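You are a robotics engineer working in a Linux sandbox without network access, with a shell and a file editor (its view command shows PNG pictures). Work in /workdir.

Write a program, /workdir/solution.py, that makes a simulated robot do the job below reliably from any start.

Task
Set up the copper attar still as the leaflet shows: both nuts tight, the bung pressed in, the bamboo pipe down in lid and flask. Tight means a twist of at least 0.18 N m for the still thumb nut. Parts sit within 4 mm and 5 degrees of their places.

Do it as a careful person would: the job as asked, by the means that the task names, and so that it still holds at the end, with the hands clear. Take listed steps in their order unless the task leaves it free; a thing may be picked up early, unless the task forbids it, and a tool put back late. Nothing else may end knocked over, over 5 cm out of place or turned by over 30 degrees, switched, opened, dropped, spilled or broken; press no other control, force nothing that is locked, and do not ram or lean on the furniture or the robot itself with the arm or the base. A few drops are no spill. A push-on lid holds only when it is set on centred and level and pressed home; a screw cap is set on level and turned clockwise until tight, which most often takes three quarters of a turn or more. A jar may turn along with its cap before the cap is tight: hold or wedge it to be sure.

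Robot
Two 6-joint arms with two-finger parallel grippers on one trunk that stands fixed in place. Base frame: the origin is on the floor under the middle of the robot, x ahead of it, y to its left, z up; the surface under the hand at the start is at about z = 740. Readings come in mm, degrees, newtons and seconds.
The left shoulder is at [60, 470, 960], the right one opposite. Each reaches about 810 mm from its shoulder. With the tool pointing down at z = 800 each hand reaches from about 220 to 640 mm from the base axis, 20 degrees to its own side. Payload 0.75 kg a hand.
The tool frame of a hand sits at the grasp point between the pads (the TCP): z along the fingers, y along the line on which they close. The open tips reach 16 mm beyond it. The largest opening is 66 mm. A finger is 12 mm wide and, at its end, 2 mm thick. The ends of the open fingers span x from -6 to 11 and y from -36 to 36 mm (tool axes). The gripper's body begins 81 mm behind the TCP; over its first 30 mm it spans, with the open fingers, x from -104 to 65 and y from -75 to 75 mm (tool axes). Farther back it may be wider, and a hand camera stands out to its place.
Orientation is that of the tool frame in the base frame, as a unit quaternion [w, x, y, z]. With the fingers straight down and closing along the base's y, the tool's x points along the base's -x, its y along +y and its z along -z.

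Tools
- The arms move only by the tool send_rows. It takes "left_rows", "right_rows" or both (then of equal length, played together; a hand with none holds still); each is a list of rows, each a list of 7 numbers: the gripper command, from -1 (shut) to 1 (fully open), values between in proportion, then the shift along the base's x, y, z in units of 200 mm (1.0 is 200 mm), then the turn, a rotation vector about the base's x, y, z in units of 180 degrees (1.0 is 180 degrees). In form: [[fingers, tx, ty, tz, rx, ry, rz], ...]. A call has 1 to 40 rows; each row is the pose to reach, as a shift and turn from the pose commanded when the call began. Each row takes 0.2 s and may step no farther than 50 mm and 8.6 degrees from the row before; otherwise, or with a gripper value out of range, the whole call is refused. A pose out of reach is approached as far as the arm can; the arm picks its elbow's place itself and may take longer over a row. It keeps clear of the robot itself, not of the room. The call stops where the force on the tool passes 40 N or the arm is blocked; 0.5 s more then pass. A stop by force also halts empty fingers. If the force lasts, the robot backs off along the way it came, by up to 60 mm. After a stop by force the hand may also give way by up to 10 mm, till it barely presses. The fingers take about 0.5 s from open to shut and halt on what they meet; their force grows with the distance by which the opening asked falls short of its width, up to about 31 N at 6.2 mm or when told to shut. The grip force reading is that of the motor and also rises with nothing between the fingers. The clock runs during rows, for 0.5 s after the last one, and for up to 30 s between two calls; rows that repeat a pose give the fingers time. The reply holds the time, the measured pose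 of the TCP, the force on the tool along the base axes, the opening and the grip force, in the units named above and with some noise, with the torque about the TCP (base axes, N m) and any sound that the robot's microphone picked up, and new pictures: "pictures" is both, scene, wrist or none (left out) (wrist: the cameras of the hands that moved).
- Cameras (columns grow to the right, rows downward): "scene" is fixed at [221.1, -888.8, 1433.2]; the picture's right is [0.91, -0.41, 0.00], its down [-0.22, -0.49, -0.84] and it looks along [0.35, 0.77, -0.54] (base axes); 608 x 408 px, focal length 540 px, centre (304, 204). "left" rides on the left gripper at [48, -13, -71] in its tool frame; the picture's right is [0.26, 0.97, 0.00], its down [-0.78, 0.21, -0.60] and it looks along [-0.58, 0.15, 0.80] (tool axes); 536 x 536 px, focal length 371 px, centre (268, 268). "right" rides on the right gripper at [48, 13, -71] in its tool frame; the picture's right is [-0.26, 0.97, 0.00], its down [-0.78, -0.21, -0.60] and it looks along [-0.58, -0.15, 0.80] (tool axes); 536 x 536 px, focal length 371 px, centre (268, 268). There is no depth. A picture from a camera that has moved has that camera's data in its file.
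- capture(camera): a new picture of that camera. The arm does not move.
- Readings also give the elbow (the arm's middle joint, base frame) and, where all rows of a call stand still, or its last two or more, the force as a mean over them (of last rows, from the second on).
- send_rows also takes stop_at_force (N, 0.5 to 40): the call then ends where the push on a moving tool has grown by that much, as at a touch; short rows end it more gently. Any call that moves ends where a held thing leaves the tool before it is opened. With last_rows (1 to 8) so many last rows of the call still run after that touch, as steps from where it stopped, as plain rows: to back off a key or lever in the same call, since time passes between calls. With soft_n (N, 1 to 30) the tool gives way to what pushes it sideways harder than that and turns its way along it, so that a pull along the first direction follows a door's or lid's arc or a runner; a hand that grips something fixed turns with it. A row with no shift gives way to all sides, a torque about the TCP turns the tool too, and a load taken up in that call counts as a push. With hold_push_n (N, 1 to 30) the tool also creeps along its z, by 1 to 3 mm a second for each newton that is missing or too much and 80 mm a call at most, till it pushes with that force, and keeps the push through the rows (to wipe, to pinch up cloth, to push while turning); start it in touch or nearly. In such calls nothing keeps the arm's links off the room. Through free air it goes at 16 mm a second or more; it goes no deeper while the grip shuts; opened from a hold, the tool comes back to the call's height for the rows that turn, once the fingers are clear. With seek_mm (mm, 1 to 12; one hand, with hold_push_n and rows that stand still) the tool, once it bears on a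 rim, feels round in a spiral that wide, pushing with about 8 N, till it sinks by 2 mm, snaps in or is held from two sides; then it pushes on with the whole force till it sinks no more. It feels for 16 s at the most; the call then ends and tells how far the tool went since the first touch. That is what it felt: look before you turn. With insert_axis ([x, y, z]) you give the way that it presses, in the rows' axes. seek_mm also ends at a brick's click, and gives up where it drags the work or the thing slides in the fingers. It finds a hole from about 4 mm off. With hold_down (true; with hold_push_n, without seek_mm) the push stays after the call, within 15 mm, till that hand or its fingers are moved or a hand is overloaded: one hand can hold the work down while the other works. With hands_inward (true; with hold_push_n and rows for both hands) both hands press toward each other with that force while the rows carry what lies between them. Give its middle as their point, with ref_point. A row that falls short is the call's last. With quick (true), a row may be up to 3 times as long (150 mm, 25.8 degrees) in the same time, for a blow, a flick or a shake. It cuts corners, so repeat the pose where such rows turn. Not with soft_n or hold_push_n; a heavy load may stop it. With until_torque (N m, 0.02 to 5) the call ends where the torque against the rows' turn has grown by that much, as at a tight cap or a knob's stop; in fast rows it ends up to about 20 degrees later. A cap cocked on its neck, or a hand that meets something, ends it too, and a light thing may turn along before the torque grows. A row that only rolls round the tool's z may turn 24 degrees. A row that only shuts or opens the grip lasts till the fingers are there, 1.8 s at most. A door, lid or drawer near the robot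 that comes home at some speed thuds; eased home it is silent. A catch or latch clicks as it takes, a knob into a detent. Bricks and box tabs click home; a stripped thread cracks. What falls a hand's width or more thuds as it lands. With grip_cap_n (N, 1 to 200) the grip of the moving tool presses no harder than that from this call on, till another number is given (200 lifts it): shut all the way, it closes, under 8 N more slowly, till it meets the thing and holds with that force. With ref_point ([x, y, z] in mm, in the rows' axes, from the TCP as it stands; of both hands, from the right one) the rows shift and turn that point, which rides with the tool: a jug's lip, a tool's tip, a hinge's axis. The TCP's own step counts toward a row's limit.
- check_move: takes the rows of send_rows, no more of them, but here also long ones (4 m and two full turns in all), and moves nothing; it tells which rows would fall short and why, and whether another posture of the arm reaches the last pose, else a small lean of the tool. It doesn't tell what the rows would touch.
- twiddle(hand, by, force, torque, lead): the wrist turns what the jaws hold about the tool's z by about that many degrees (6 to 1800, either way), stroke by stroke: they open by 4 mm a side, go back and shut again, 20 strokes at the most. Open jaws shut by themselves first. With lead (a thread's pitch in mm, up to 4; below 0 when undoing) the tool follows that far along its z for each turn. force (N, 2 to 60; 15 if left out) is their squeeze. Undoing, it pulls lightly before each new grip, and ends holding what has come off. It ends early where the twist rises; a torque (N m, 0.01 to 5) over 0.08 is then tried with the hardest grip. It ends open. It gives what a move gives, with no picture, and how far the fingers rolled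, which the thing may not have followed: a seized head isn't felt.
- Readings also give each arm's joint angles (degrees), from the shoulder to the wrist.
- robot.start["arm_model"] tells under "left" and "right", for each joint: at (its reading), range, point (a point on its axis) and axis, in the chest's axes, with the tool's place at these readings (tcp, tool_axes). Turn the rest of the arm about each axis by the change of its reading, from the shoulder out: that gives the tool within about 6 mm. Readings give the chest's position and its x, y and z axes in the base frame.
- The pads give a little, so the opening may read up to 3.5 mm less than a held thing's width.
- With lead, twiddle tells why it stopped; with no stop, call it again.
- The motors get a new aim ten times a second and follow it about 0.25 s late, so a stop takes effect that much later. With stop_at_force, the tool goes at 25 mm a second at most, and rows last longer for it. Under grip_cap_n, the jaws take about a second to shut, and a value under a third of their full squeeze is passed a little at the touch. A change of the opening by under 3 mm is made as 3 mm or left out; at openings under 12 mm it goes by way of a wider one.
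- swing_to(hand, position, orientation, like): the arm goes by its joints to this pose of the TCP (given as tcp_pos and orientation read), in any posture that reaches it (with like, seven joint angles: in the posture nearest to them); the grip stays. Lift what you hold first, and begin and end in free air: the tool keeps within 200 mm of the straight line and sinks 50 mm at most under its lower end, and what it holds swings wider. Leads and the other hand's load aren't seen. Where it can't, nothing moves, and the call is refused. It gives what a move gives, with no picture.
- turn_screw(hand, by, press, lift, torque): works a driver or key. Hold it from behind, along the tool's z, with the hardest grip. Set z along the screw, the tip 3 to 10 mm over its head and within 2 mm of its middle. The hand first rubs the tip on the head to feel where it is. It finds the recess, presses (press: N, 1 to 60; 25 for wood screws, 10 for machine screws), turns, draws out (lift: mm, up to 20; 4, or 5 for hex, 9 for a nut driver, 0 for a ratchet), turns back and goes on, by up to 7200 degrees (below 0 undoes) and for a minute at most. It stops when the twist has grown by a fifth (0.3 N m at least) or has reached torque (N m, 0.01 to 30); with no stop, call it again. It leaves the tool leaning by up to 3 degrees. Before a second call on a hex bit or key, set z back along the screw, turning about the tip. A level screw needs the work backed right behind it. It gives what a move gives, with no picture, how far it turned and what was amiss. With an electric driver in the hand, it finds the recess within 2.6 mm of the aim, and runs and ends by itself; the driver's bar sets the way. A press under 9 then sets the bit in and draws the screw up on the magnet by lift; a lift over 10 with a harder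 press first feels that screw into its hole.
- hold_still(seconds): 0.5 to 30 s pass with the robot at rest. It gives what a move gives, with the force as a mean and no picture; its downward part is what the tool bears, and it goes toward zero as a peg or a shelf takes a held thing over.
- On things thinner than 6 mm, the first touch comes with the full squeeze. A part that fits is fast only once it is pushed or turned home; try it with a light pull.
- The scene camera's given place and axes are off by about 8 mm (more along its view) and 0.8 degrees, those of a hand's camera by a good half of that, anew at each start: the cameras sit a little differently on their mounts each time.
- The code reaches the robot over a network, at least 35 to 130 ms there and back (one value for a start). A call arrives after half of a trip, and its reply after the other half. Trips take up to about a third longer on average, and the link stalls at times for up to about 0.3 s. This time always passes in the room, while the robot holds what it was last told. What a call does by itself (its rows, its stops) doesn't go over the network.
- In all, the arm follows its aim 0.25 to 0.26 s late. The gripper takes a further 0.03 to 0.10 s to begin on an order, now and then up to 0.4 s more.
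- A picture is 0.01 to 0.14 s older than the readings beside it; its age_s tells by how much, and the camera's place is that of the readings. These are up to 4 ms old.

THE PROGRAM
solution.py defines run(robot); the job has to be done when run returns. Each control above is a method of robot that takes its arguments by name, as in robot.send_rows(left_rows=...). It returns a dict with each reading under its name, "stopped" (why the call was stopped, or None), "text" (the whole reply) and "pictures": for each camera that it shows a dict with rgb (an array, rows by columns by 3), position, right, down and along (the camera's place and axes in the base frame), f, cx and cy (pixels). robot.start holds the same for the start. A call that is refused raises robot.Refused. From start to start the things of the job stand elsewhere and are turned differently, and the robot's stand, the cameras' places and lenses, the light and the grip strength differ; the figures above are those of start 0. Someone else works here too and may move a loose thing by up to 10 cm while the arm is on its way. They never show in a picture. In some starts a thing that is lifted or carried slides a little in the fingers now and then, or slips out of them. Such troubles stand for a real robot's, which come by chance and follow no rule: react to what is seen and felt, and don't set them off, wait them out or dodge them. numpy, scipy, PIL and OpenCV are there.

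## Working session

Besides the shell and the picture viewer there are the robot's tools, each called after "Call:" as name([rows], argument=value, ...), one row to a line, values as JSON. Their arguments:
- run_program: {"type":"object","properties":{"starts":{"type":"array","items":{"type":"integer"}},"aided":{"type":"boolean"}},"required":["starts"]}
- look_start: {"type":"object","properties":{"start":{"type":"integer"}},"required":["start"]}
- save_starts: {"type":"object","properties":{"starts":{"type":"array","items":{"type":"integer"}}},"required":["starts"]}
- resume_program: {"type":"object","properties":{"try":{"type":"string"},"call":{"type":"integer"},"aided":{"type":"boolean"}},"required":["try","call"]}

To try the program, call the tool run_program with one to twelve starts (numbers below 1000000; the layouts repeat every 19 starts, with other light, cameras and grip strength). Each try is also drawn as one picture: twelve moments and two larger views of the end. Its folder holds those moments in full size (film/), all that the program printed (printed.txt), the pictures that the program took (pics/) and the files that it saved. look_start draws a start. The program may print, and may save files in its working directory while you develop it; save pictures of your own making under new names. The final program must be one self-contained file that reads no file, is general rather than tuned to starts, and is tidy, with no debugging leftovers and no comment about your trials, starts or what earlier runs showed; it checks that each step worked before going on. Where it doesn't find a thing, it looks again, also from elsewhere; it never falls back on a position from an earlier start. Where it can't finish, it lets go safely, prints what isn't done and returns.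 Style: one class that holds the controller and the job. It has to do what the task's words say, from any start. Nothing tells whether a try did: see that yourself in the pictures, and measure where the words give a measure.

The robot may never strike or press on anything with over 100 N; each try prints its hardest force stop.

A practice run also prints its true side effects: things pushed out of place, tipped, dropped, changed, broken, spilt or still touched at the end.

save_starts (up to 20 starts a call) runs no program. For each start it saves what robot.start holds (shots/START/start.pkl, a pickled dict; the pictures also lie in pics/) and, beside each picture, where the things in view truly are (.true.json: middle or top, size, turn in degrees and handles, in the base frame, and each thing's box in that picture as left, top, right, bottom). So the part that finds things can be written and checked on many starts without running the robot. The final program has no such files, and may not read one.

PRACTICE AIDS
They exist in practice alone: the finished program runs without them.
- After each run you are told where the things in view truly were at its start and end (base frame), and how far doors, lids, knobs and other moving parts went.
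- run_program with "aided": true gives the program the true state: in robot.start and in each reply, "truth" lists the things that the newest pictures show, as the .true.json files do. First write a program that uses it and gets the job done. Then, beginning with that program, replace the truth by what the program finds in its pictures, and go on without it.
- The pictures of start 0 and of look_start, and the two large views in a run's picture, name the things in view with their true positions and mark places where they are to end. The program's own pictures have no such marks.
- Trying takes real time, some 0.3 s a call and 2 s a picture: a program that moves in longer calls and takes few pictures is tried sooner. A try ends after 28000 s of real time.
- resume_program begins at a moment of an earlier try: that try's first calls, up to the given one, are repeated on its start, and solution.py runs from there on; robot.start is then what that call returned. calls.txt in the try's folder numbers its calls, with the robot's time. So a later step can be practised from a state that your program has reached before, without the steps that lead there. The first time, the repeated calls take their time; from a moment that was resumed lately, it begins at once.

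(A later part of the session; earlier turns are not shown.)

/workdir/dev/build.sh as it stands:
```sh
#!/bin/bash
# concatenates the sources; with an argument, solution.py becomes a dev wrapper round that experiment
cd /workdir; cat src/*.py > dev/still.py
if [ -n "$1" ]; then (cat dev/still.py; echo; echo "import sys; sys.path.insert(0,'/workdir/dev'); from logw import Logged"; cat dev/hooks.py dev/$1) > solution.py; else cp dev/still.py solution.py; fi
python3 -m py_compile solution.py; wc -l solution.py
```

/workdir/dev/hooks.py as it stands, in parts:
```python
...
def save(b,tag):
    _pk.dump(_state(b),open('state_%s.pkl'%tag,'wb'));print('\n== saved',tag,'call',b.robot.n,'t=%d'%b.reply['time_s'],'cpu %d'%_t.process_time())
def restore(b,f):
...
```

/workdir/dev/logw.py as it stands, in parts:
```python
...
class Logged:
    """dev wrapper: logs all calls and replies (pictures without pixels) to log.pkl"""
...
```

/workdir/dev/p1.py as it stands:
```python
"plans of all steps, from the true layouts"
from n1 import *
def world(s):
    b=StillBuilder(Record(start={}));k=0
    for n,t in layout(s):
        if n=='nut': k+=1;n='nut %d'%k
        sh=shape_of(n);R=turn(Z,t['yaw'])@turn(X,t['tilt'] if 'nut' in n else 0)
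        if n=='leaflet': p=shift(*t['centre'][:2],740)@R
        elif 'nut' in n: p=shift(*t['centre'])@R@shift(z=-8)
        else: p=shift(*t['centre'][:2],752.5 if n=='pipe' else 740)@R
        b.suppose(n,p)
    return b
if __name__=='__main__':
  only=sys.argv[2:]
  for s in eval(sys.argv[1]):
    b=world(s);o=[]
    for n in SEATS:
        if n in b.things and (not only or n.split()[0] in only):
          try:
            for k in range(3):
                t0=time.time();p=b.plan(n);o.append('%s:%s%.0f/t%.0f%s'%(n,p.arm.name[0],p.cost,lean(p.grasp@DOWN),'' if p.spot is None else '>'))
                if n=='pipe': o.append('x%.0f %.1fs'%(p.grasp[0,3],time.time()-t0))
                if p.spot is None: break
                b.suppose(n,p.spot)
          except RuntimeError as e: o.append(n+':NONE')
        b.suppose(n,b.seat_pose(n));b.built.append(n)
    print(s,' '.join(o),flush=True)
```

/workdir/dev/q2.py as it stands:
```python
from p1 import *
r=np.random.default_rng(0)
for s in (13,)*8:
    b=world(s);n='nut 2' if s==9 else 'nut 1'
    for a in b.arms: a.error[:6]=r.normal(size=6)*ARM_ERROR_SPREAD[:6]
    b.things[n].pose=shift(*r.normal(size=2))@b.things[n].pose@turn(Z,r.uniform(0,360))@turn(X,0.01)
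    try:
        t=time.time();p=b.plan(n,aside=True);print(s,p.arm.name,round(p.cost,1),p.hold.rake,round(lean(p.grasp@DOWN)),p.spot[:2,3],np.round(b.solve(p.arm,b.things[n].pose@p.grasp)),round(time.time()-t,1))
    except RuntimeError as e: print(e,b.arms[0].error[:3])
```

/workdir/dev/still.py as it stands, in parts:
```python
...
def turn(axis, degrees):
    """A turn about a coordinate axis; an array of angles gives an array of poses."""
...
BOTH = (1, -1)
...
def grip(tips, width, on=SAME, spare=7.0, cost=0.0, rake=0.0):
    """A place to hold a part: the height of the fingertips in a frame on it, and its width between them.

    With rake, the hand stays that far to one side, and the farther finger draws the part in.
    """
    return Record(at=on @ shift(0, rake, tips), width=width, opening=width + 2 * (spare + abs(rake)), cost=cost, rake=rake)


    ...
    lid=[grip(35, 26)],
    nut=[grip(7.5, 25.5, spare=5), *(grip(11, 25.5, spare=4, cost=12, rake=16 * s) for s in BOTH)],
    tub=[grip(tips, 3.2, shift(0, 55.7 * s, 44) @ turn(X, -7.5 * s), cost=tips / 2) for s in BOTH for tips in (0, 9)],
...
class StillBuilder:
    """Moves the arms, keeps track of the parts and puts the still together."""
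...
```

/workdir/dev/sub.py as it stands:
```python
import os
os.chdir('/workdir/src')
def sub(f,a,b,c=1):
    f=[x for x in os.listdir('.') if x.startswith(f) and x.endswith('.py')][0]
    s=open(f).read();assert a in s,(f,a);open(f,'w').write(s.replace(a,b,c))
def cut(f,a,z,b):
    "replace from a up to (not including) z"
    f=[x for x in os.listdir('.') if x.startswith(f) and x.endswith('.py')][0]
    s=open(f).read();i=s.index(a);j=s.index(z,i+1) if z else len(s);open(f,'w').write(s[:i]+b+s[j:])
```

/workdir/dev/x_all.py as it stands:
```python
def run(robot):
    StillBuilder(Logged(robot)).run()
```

```bash
cd /workdir/dev; python3 - <<'E'
from sub import *
sub('e_','*(grip(11, 25.5, spare=4, cost=12, rake=16 * s) for s in BOTH)','*(grip(11.3, 25.5, turn(X, -4 * s), 4, 12, 16 * s) for s in BOTH)')
E
cd ..; dev/build.sh x_all.py; cd dev; python3 q2.py
```

```text
1954 solution.py
13 left 45.8 16 16 [238. 184.] [-38.  68.  33.   7.  65. -42.] 9.5
13 left 52.3 16 16 [238. 184.] [-37.  69.  33.   6.  62. -42.] 7.4
13 left 51.9 16 16 [238. 184.] [-37.  69.  32.   5.  64. -39.] 7.4
13 left 51.7 16 16 [510. 448.] [-37.  67.  29.   1.  61. -37.] 7.2
no grasp takes the nut 1 to its place [-0.43643525 -1.16980191  1.73936788]
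13 left 40.3 16 16 [510. 448.] [-38.  67.  33.   9.  62. -40.] 8.6
13 left 40.9 16 16 [510. 448.] [-37.  67.  32.   3.  67. -42.] 7.4
13 left 46.4 16 16 [510. 448.] [-37.  67.  35.  10.  62. -35.] 6.7
```

```bash
cd /workdir/dev; python3 - <<'E'
from sub import *
sub('e_',' *(grip(11.3, 25.5, turn(X, -4 * s), 4, 12, 16 * s) for s in BOTH)','\n         *(grip(11.2, 25.5, turn(X, -skew * s), spare=4, cost=12, rake=16 * s) for s in BOTH for skew in (0, 4))')
E
cat > x_all.py <<'E'
ATTEMPTS=3
def run(robot):
    b=StillBuilder(Logged(robot));b.run()
E
cd ..; dev/build.sh x_all.py
```

```text
1956 solution.py
```

Call:
run_program(starts=[13,1,2,4])

```text
start 13: the program ran to its end; ended at 267 s after 88 calls; force stops 0; side effects: none; picture: runs/045_start13/film.png
truly, at the start (base frame, mm): clay stove middle [465.0, 0.0, 787.0], turned -90.0 degrees; spirit burner middle [433.0, 389.0, 757.0], turned 47.0 degrees; still pot middle [557.0, 293.0, 800.0], turned 180.0 degrees; steam sieve middle [732.0, 441.0, 785.0], turned 18.0 degrees; petal basket middle [321.0, 478.0, 770.0], turned -24.0 degrees; sealing ring middle [300.0, 91.0, 744.0], turned -95.0 degrees; still lid middle [312.0, 280.0, 766.0], turned -6.0 degrees; cooling tub middle [585.0, -281.0, 772.0], turned -103.0 degrees; receiver flask middle [527.0, -453.0, 802.0], turned -57.0 degrees; bamboo pipe middle [381.0, -360.0, 811.0], turned -66.0 degrees; still thumb nut middle [585.0, 72.0, 748.0], turned -3.0 degrees; still thumb nut middle [272.0, -277.0, 748.0], turned 5.0 degrees; cork bung middle [301.0, -202.0, 752.0], turned -21.0 degrees; nut holder middle [310.0, -65.0, 750.0], turned -90.0 degrees; pipe holder middle [381.0, -360.0, 782.0], turned -66.0 degrees
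truly, at the end (base frame, mm): clay stove middle [465.0, 0.0, 787.0], turned -90.0 degrees; spirit burner middle [433.0, 389.0, 757.0], turned 47.0 degrees; still pot middle [557.0, 293.0, 800.0], turned 180.0 degrees; steam sieve middle [732.0, 441.0, 785.0], turned 18.0 degrees; petal basket middle [321.0, 478.0, 770.0], turned -24.0 degrees; sealing ring middle [300.0, 91.0, 744.0], turned -95.0 degrees; still lid middle [312.0, 280.0, 766.0], turned -6.0 degrees; cooling tub middle [585.0, -281.0, 772.0], turned -103.0 degrees; receiver flask middle [527.0, -453.0, 802.0], turned -57.0 degrees; bamboo pipe middle [381.0, -360.0, 811.0], turned -66.0 degrees; still thumb nut middle [585.0, 72.0, 748.0], turned -3.0 degrees; still thumb nut middle [272.0, -277.0, 748.0], turned 5.0 degrees; cork bung middle [301.0, -202.0, 752.0], turned -21.0 degrees; pipe holder middle [381.0, -360.0, 782.0], turned -66.0 degrees

start 1: the program ran to its end; ended at 2090 s after 1012 calls; force stops 1, the hardest at 46 N; side effects: none; picture: runs/045_start1/film.png
truly, at the start (base frame, mm): clay stove middle [553.0, 69.0, 787.0], turned -90.0 degrees; spirit burner middle [338.0, 542.0, 757.0], turned 67.0 degrees; still pot middle [555.0, 320.0, 800.0], turned -90.0 degrees; steam sieve middle [761.0, 342.0, 785.0], turned 57.0 degrees; petal basket middle [567.0, 529.0, 770.0], turned -36.0 degrees; sealing ring middle [361.0, 136.0, 744.0], turned -80.0 degrees; still lid middle [365.0, 338.0, 766.0], turned 0.0 degrees; cooling tub middle [534.0, -215.0, 772.0], turned -81.0 degrees; receiver flask middle [709.0, -323.0, 802.0], turned -103.0 degrees; bamboo pipe middle [419.0, -293.0, 811.0], turned -90.0 degrees; still thumb nut middle [393.0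, -135.0, 748.0], turned 98.0 degrees; still thumb nut middle [354.0, 203.0, 751.0], turned 170.0 degrees; cork bung middle [310.0, -118.0, 752.0], turned -139.0 degrees; nut holder middle [360.0, -15.0, 750.0], turned -90.0 degrees; pipe holder middle [419.0, -293.0, 782.0], turned -90.0 degrees
truly, at the end (base frame, mm): clay stove middle [554.0, 69.0, 787.0], turned -90.0 degrees; still pot middle [556.0, 169.0, 857.0], turned -87.0 degrees; sealing ring middle [559.0, 197.0, 882.0], turned 172.0 degrees; still lid middle [558.0, 219.0, 902.0], turned -87.0 degrees; cooling tub middle [534.0, -215.0, 772.0], turned -81.0 degrees; receiver flask middle [709.0, -323.0, 802.0], turned -103.0 degrees; bamboo pipe middle [419.0, -293.0, 811.0], turned -90.0 degrees; still thumb nut middle [630.0, 208.0, 890.0], turned 140.0 degrees; still thumb nut middle [484.0, 206.0, 896.0], turned 45.0 degrees; cork bung middle [310.0, -118.0, 752.0], turned -139.0 degrees; pipe holder middle [419.0, -293.0, 782.0], turned -90.0 degrees

start 2: the program ran to its end; ended at 2477 s after 1292 calls; force stops 0; side effects: none; picture: runs/045_start2/film.png
truly, at the start (base frame, mm): clay stove middle [416.0, -57.0, 787.0], turned -90.0 degrees; spirit burner middle [251.0, 492.0, 757.0], turned 34.0 degrees; still pot middle [447.0, 209.0, 800.0], turned -100.0 degrees; steam sieve middle [477.0, 456.0, 785.0], turned -89.0 degrees; petal basket middle [371.0, 388.0, 770.0], turned 91.0 degrees; sealing ring middle [248.0, 19.0, 744.0], turned -96.0 degrees; still lid middle [255.0, 223.0, 766.0], turned -8.0 degrees; cooling tub middle [429.0, -316.0, 772.0], turned 171.0 degrees; receiver flask middle [411.0, -452.0, 802.0], turned 175.0 degrees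; bamboo pipe middle [277.0, -417.0, 811.0], turned -77.0 degrees; still thumb nut middle [537.0, -151.0, 748.0], turned 88.0 degrees; still thumb nut middle [239.0, -4.0, 748.0], turned -89.0 degrees; cork bung middle [576.0, -219.0, 752.0], turned -65.0 degrees; nut holder middle [260.0, -115.0, 750.0], turned -90.0 degrees; pipe holder middle [277.0, -417.0, 782.0], turned -77.0 degrees
truly, at the end (base frame, mm): clay stove middle [416.0, -57.0, 787.0], turned -90.0 degrees; still pot middle [415.0, 28.0, 855.0], turned -88.0 degrees; sealing ring middle [416.0, 28.0, 893.0], turned -56.0 degrees; still lid middle [417.0, 28.0, 923.0], turned -87.0 degrees; cooling tub middle [417.0, -149.0, 787.0], turned 24.0 degrees; receiver flask middle [418.0, -149.0, 821.0], turned 87.0 degrees; bamboo pipe middle [417.0, -61.0, 930.0], turned -90.0 degrees; still thumb nut middle [342.0, 25.0, 908.0], turned 106.0 degrees; still thumb nut middle [488.0, 31.0, 908.0], turned 146.0 degrees; cork bung middle [418.0, -149.0, 884.0], turned 24.0 degrees; pipe holder middle [276.0, -417.0, 782.0], turned -78.0 degrees

start 4: the program ran to its end; ended at 1337 s after 703 calls; force stops 0; side effects: none; picture: runs/045_start4/film.png
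truly, at the start (base frame, mm): clay stove middle [498.0, 46.0, 787.0], turned -91.0 degrees; spirit burner middle [287.0, 463.0, 757.0], turned -21.0 degrees; still pot middle [493.0, 318.0, 800.0], turned -95.0 degrees; steam sieve middle [698.0, 499.0, 785.0], turned 131.0 degrees; petal basket middle [500.0, 447.0, 770.0], turned -84.0 degrees; sealing ring middle [316.0, 132.0, 744.0], turned -98.0 degrees; still lid middle [297.0, 302.0, 766.0], turned 0.0 degrees; cooling tub middle [577.0, -233.0, 772.0], turned 102.0 degrees; receiver flask middle [556.0, -401.0, 802.0], turned 94.0 degrees; bamboo pipe middle [358.0, -272.0, 811.0], turned -97.0 degrees; still thumb nut middle [317.0, 79.0, 756.0], turned -123.0 degrees; still thumb nut middle [287.0, -248.0, 748.0], turned -28.0 degrees; cork bung middle [450.0, -227.0, 752.0], turned -147.0 degrees; nut holder middle [310.0, -15.0, 750.0], turned -90.0 degrees; pipe holder middle [358.0, -272.0, 782.0], turned -97.0 degrees
truly, at the end (base frame, mm): clay stove middle [498.0, 46.0, 787.0], turned -91.0 degrees; still pot middle [497.0, 132.0, 855.0], turned -90.0 degrees; still lid middle [497.0, 131.0, 923.0], turned -90.0 degrees; cooling tub middle [577.0, -233.0, 772.0], turned 102.0 degrees; receiver flask middle [556.0, -401.0, 802.0], turned 94.0 degrees; bamboo pipe middle [358.0, -272.0, 811.0], turned -97.0 degrees; still thumb nut middle [424.0, 132.0, 914.0], turned -176.0 degrees; still thumb nut middle [391.0, 227.0, 748.0], turned 141.0 degrees; cork bung middle [450.0, -227.0, 752.0], turned -147.0 degrees; pipe holder middle [358.0, -272.0, 782.0], turned -97.0 degrees
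```

```bash
cd /workdir; for d in runs/04[5-8]_*; do echo $d; grep -E "Setback|Not done|set up|== saved" $d/dev.txt | sed 's/.*Setback/  Setback/; s/== saved //' | cut -c1-150; done
```

```text
runs/045_start1
get_r_parts call 0 t=0 cpu 0
insta_burner call 62 t=110 cpu 61
insta_pot call 109 t=224 cpu 72
insta_sieve call 160 t=309 cpu 86
insta_basket call 208 t=400 cpu 99
insta_ring call 261 t=493 cpu 111
insta_lid call 357 t=690 cpu 149
  Setback: the lid isn't where it was.
insta_nut 1 call 430 t=839 cpu 176
insta_nut 2 call 485 t=939 cpu 197
clamp_lid call 551 t=1083 cpu 234
  Setback: the nut 2 isn't in the fingers.
  Setback: the nut 1 isn't down and tight.
  Setback: the left arm stopped: stopped in row 20 (left hand): the force on the tool passed its limit at 46 N (the readings are from after the stop);
Not done: clamp lid, install tub, install flask, install bung, press home bung, line up flask, install pipe.
runs/045_start13
get_r_parts call 0 t=0 cpu 0
  Setback: no grasp takes the nut 2 to its place.
  Setback: no grasp takes the nut 2 to its place.
  Setback: no grasp takes the nut 2 to its place.
Not done: get ready parts, install burner, install pot, install sieve, install basket, install ring, install lid, install nut 1, install nut 2, clamp 
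runs/045_start2
get_r_parts call 0 t=0 cpu 0
insta_burner call 62 t=112 cpu 57
insta_pot call 112 t=226 cpu 69
insta_sieve call 154 t=298 cpu 83
insta_basket call 206 t=390 cpu 96
insta_ring call 252 t=471 cpu 107
  Setback: the ring sits too awkwardly in the fingers.
insta_lid call 339 t=621 cpu 131
insta_nut 1 call 426 t=761 cpu 160
insta_nut 2 call 485 t=871 cpu 184
clamp_lid call 557 t=1047 cpu 218
  Setback: the nut 2 isn't in the fingers.
insta_tub call 1022 t=1996 cpu 290
insta_flask call 1064 t=2079 cpu 301
insta_bung call 1115 t=2164 cpu 311
press_bung call 1177 t=2269 cpu 321
line__flask call 1198 t=2302 cpu 324
insta_pipe call 1239 t=2378 cpu 344
The still is set up.
runs/045_start4
get_r_parts call 0 t=0 cpu 0
insta_burner call 62 t=114 cpu 65
insta_pot call 116 t=236 cpu 77
insta_sieve call 169 t=324 cpu 91
insta_basket call 224 t=419 cpu 102
insta_ring call 271 t=505 cpu 116
insta_lid call 357 t=671 cpu 155
insta_nut 1 call 426 t=782 cpu 183
insta_nut 2 call 486 t=906 cpu 206
  Setback: the right arm stopped: stopped in row 5 (right hand): the held thing left the tool; the commanded pose is now the measured one.
  Setback: no grasp takes the nut 2 to its place.
  Setback: the nut 2 doesn't go into its seat.
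 24.9/2.9 11.1/1.1 4.9/2.0 3.9/0.7 2.5/0.5 | -0.3/1.6!4 -0.4/0.5!8 -0.6/0.2!13 |Not done: install nut 2, clamp lid, install tub, install flask, instal
```

```bash
cd /workdir; for d in runs/045_*; do ls -l --time-style=+%T $d/state_get_r_parts.pkl $d/dev.txt | awk '{print $6,$7}'; done; sed -n '/saved insta_nut 1/,$p' runs/045_start1/dev.txt | cut -c1-420
```

```text
11:52:05 runs/045_start1/dev.txt
11:05:09 runs/045_start1/state_get_r_parts.pkl
11:10:19 runs/045_start13/dev.txt
11:05:09 runs/045_start13/state_get_r_parts.pkl
11:56:22 runs/045_start2/dev.txt
11:05:08 runs/045_start2/state_get_r_parts.pkl
11:28:47 runs/045_start4/dev.txt
11:05:09 runs/045_start4/state_get_r_parts.pkl
== saved insta_nut 1 call 430 t=839 cpu 176
  close#435 nut 1 True 0.95
  misfit 242.2 z-159.3 t0.1
 plan nut 1 left cost 2.3 tilt 4 w 25.5 at (493,400,739) lean 0 
  confirm#438 0.92 34.4/3.2 18.0/1.6 7.6/3.3 4.6/1.6 |  confirm#443 0.86 4.1/0.5 0.8/1.0 0.6/0.5 |  gap 25.0
  lid [0.89, 0.85]  pot [0.88, 0.84]  nut 1 [0.92, 0.93]  hold#456 (0.3,0.1,0.4,1.2,1.0,-4.5)
 31.4/4.0 26.9/0.9 26.6/0.7 |  lid [0.88, 0.85]  pot [0.88, 0.84]  nut 1 [0.87, 0.87]  hold#461 (0.4,0.0,0.3,1.2,1.1,-4.5)
 20.8/1.2 19.4/1.4 17.8/1.5 17.6/1.0 17.6/1.0 16.3/2.1 17.6/2.2 18.6/0.7 | 15.1/1.9 12.2/1.3 10.0/0.5 7.8/0.4 6.4/0.7 |  lid [0.88, 0.84]  pot [0.85, 0.87]  nut 1 [0.9, 0.88]  hold#476 (0.5,0.0,0.2,1.2,1.0,-4.5)
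  misfit 0.7 z5.9 t0.5
  pot [0.88, 0.86]  nut 1 [0.9, 0.88]  misfit 0.5 z5.8 t0.6
  inspect#485 0.91 True

== saved insta_nut 2 call 485 t=939 cpu 197
  close#492 nut 2 True 0.94
  misfit 367.6 z-163.6 t0.8
 plan nut 2 left cost 11.0 tilt 34 w 25.5 at (393,-134,740) lean 0 
  confirm#497 0.93 31.1/3.8 15.8/1.0 12.6/1.7 8.6/0.6 7.8/0.3 5.6/0.8 |  confirm#504 0.90 3.4/1.0 1.8/1.0 2.4/2.3 -1.9/1.3 -0.5/1.7 -1.4/0.9 |  gap 24.8
  lid [0.89, 0.86]  pot [0.95, 0.92]  nut 2 [0.85, 0.86]  hold#522 (0.2,-0.3,-1.9,-1.5,2.9,0.3)
 30.6/2.6 29.2/2.2 27.0/1.1 21.6/1.1 |  lid [0.94, 0.92]  pot [0.94, 0.92]  nut 2 [0.8, 0.84]  hold#528 (0.3,-0.6,-1.1,-0.8,0.6,3.7)
 23.4/1.3 22.2/1.4 22.4/1.5 18.7/0.7 18.1/1.9 18.7/1.1 18.1/0.1 | 13.9/0.8 13.9/0.7 11.6/0.3 10.3/0.6 6.9/0.9!4 |  lid [0.93, 0.89]  pot [0.95, 0.92]  nut 2 [0.93, 0.91]  hold#542 (0.3,-0.6,-1.1,-0.8,0.7,3.8)
  misfit 1.1 z6.9 t0.6
  pot [0.87, 0.9]  nut 2 [0.92, 0.9]  misfit 1.1 z5.7 t0.5
  inspect#551 0.93 True

== saved clamp_lid call 551 t=1083 cpu 234
  nut 1 [0.9, 0.91] 20.1/0.3 10.7/1.4 6.2/0.5 1.1/0.6 |  nut 1 [0.92, 0.89] 2.6/2.0 0.7/1.2 | 0.12 0.12 0.13 0.11 0.09 end#568 0.76 [ 0.4 -1.7  0.3] 25.0 [480.8 156.6 906.8]
  nut 1 [0.5, 0.89] 4.1/1.5 3.3/1.5 2.0/0.6 0.4/1.3 | 0.12 0.11 0.09 0.12 0.11 end#581 1.53 [ 2.7 -0.5 -0.3] 24.8 [481.4 154.3 906.2]
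  nut 1 [0.3, 0.91] 4.7/1.6 2.5/3.1 -0.2/1.3 | 0.14 0.12 0.14 0.12 0.12 end#593 2.29 [ 1.6  1.1 -0.9] 24.3 [483.3 152.2 905.7]
  nut 1 [0.81, 0.89] 0.7/2.0 2.2/1.1 0.6/1.9 | 0.10 0.08 0.08 0.11 0.12 end#605 3.06 [2.1 1.1 0. ] 24.3 [483.9 151.8 904.9]
  nut 1 [0.66, 0.9] 4.1/2.2 3.9/2.5 1.0/1.0 | 0.10 0.14 0.17 0.13 0.10 end#617 3.82 [-0.3  1.2 -0.4] 24.4 [485.2 151.8 904. ]
  nut 1 [0.92, 0.89] 0.3/2.2 0.6/1.3 | 0.12 0.13 0.12 0.10 0.10 end#628 4.58 [ 0.7  0.3 -0.4] 24.3 [485.4 151.4 903.9]
  nut 1 [0.9, 0.9] -0.4/1.3 | 0.09 0.03 0.13 end#636 5.01 [-1.7  1.7 -1.4] 24.3 [485.7 151.1 903.8]
  nut 2 [0.18, 0.9] 15.8/1.6 11.6/1.4 3.6/0.6 3.6/0.6 3.6/0.6 1.4/0.3 |  nut 2 [0.93, 0.9] 2.3/1.4 2.5/1.2 1.0/1.2 | 0.09 0.11 end#655 0.19 [1.5 4.5 1.7] 25.4 [628.5 152.4 907.1]
 -1.1/1.8 | 0.12 0.13 end#659 0.39 [ 0.2  4.1 -0.6] 25.4 [628.5 152.4 907.1]
 | 0.10 0.12 end#662 0.58 [0.8 5.1 0.8] 24.7 [628.5 152.4 907.1]
  nut 2 [0.68, 0.91] 0.5/1.8 | 0.12 0.12 end#667 0.78 [0.2 4.  1.1] 25.4 [629.4 151.2 906.1]
 | 0.16 0.08 end#670 0.97 [0.6 4.7 0.4] 25.4 [629.4 151.2 906.1]
 | 0.10 0.09 end#673 1.17 [0.  2.8 0. ] 25.4 [629.4 151.2 906.1]
  nut 2 [0.94, 0.91] | 0.12 0.14 end#677 1.36 [1.1 5.6 0.6] 25.4 [629.  151.3 905.9]
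 | 0.09 0.09 end#680 1.56 [-0.1  2.9 -0.3] 25.2 [629.  151.3 905.9]
 | 0.08 0.12 end#683 1.75 [ 0.6  5.  -0.3] 25.4 [629.  151.3 905.9]
  nut 2 [0.83, 0.91] | 0.08 0.09 end#687 1.94 [0.9 4.6 0.4] 25.4 [629.2 152.3 905. ]
 | 0.12 0.10 end#690 2.14 [0.9 4.7 0.5] 25.0 [629.2 152.3 905. ]
 | 0.10 0.15 end#693 2.33 [1.2 5.1 1.1] 25.0 [629.2 152.3 905. ]
  nut 2 [0.49, 0.9] 0.4/1.4 | 0.08 0.12 end#698 2.53 [0.8 3.  0.5] 25.7 [629.8 150.5 904. ]
 | 0.12 0.12 end#701 2.72 [ 0.3  4.3 -0.4] 25.2 [629.8 150.5 904. ]
 | 0.09 0.10 end#704 2.92 [ 0.8  3.3 -0.5] 25.5 [629.8 150.5 904. ]
  nut 2 [0.84, 0.9] | 0.09 0.07 end#708 3.11 [0.4 2.7 0.5] 25.6 [630.2 152.3 903.5]
 | 0.08 0.13 end#711 3.31 [ 1.1  4.7 -0.2] 25.0 [630.2 152.3 903.5]
 | 0.07 0.11 end#714 3.50 [0.7 2.6 0. ] 25.6 [630.2 152.3 903.5]
  nut 2 [0.92, 0.89] | 0.13 0.13 end#718 3.69 [1.6 5.1 0.6] 25.2 [629.8 152.6 903.4]
 | 0.10 0.09 end#721 3.89 [1.9 6.5 0.2] 24.7 [629.8 152.6 903.4]
 | 0.13 0.14 end#724 4.08 [ 1.   2.8 -0.3] 25.6 [629.8 152.6 903.4]
  nut 2 [0.89, 0.91] | 0.10 0.09 end#728 4.28 [1.4 3.6 0.6] 25.4 [630.  152.  902.7]
 | 0.09 0.14 end#731 4.47 [2.1 4.7 0.4] 24.8 [630.  152.  902.7]
 | 0.10 0.12 end#734 4.67 [ 1.   3.4 -0.3] 25.7 [630.  152.  902.7]
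  nut 2 [0.75, 0.9] | 0.12 0.10 end#738 4.86 [1.6 5.4 1.1] 25.1 [629.6 153.  902.3]
 | 0.08 0.09 end#741 5.06 [ 1.   3.  -0.4] 25.2 [629.6 153.  902.3]
 | 0.11 0.09 0.09 0.10 0.12 end#747 5.25 [ 1.3  2.4 -0.5] 25.7 [629.6 153.  902.3]
  nut 2 [0.92, 0.9] | 0.16 0.09 0.11 0.10 0.13 end#754 5.44 [1.9 4.  2.4] 25.0 [629.3 152.7 902.1]
 | 0.12 0.08 0.08 0.08 0.05 end#760 5.64 [1.1 2.9 0.3] 25.4 [629.3 152.7 902.1]
 | 0.11 0.08 0.09 0.11 0.11 end#766 5.83 [ 0.5  3.1 -0.1] 25.7 [629.3 152.7 902.1]
  nut 2 [0.5, 0.91] | 0.12 0.06 0.12 0.11 0.17 end#773 6.03 [2.2 3.3 2.4] 25.0 [628.4 153.7 900.7]
 | 0.19 0.30 0.32Setback: the nut 2 isn't in the fingers.
  stove [0.89, 0.87]  pot [0.65, 0.6]  lid [0.89, 0.88]  nut 1 [0.6, 0.87]  nut 2 [0.91, 0.86]  pot [-1.8  2.4] [-2.   4.3]
  misfit 4.0 z1.0 t0.2
 plan lid left cost 2.0 tilt 21 w 26 at (559,157,897) lean 0 
  confirm#793 0.92 34.0/3.2 17.0/1.4 11.8/1.5 7.8/0.8 4.4/1.3 |  confirm#799 0.98 3.8/0.9 1.5/2.3 -0.2/1.7 -1.3/1.0 | 1.1/0.5 1.4/7.1 4.7/7.2 3.1/3.5 7.1/4.1 8.8/0.6 | 7.9/1.9 4.9/0.8 2.1/1.9 2.3/1.6 2.1/2.3 2.5/0.8 | 2.3/2.6 1.6/1.0 1.6/1.0 1.7/0.6 1.4/2.5 1.2/2.2 1.2/2.2 1.2/2.2 1.2/0.3 |  stove [0.9, 0.87]  pot [0.72, 0.79]  lid [0.91, 0.88]  nut 1 [0.79, 0.85]  nut 2 [0.84, 0.86]  pot [-0.9  1.1] [-1.7  2. ]
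  misfit 1.8 z1.3 t0.6
  nut 2 [0.86, 0.88] 12.8/3.4 8.7/0.8 5.3/0.5 4.4/0.4 1.6/0.7 |  nut 2 [0.92, 0.89] | 0.34 end#848 6.19 [-2.9  0.9 -1.4] 25.0 [626.3 154.4 900.7]
  nut 1 [0.37, 0.89] 20.3/3.3 18.2/1.2 10.1/1.1 4.1/0.9 -1.7/1.1 -1.6/1.5 2.8/0.7 2.6/1.1 2.0/1.1 -1.7/1.2 -1.6/2.3 2.7/0.4 2.7/1.6 1.2/0.6 |  nut 1 [0.93, 0.91] | 0.11 0.13 0.09 0.13 0.11 0.12 0.10 0.13 0.13 0.12 0.11 0.11 0.10 0.10 0.15 0.12 0.14 0.16 0.16 end#889 5.78 [1.5 1.2 1. ] 24.4 [482.  156.  902.9]
  nut 1 [0.71, 0.91] 1.5/0.8 | 0.14 0.18 0.14 0.19 0.21 0.22 0.37 0.48 end#904 6.11 [1.2 0.9 1.3] 24.4 [483.2 156.3 901.1]
  stove [0.9, 0.87]  pot [0.75, 0.71]  lid [0.89, 0.87]  nut 1 [0.79, 0.91]  nut 2 [0.37, 0.86]  pot [-1.3  1.8] [-1.1  2.4]
  misfit 2.2 z1.1 t0.4
  misfit 4.0 z-0.6 t0.5
Setback: the nut 1 isn't down and tight.
  stove [0.9, 0.88]  pot [0.79, 0.79]  lid [0.89, 0.85]  nut 1 [0.77, 0.89]  nut 2 [0.63, 0.88]  pot [-0.9  1.6] [-1.1  2.5]
  misfit 1.8 z1.1 t0.5
  nut 1 [0.84, 0.84] 19.9/3.9 8.4/3.1 2.9/0.7 0.2/1.3 |  nut 1 [0.85, 0.91] -3.7/2.6 2.0/1.7 -2.7/0.9 -0.2/2.1 0.6/0.4 | 0.21 0.02 0.24 0.39 0.34 0.32 end#942 5.38 [-0.1  1.   1.2] 24.4 [483.9 157.2 900.6]
  stove [0.9, 0.88]  pot [0.72, 0.76]  lid [0.91, 0.88]  nut 1 [0.88, 0.87]  nut 2 [0.82, 0.87]  pot [-0.5  3.4] [-1.   4.2]
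  misfit 4.3 z0.8 t0.3
 plan lid left cost 2.0 tilt 21 w 26 at (559,156,896) lean 0 
  confirm#951 0.93 33.2/3.3 19.4/3.4 8.0/1.1 7.7/0.9 7.3/0.8 5.9/1.8 |  confirm#958 0.98 0.2/2.2 -0.4/1.9 -1.7/2.2 -0.9/0.3 | 1.0/1.7 1.7/3.3 1.7/3.3 2.0/3.8 2.4/5.6 9.5/4.9 11.1/1.8 12.0/2.1 11.8/2.2 11.1/2.2 10.1/0.8 10.0/0.9 9.9/0.3 9.9/0.3 9.9/0.4 9.6/0.4 | 9.3/0.6 9.3/0.1 9.4/1.0 9.7/2.4 | 10.8/6.9!7 |  stove [0.75, 0.73]  pot [0.24, 0.81]  lid [0.97, 0.94]  nut 1 [0.89, 0.9]  nut 2 [-0.0, -0.03, -0.06]  pot [21
  misfit 5.8 z6.8 t37.7
 plan lid left cost 1.9 tilt 36 w 26 at (557,195,887) lean 38 
  confirm#994 0.89 36.3/4.4 19.0/1.3 11.1/1.0 8.1/0.2 5.0/0.8 |  confirm#1000 0.91 3.3/0.7 0.5/0.2 |Setback: the left arm stopped: stopped in row 20 (left hand): the force on the tool passed its limit at 46 N (the readings are from after the stop); the commanded pose is now the measured one.
Not done: clamp lid, install tub, install flask, install bung, press home bung, line up flask, install pipe.
```

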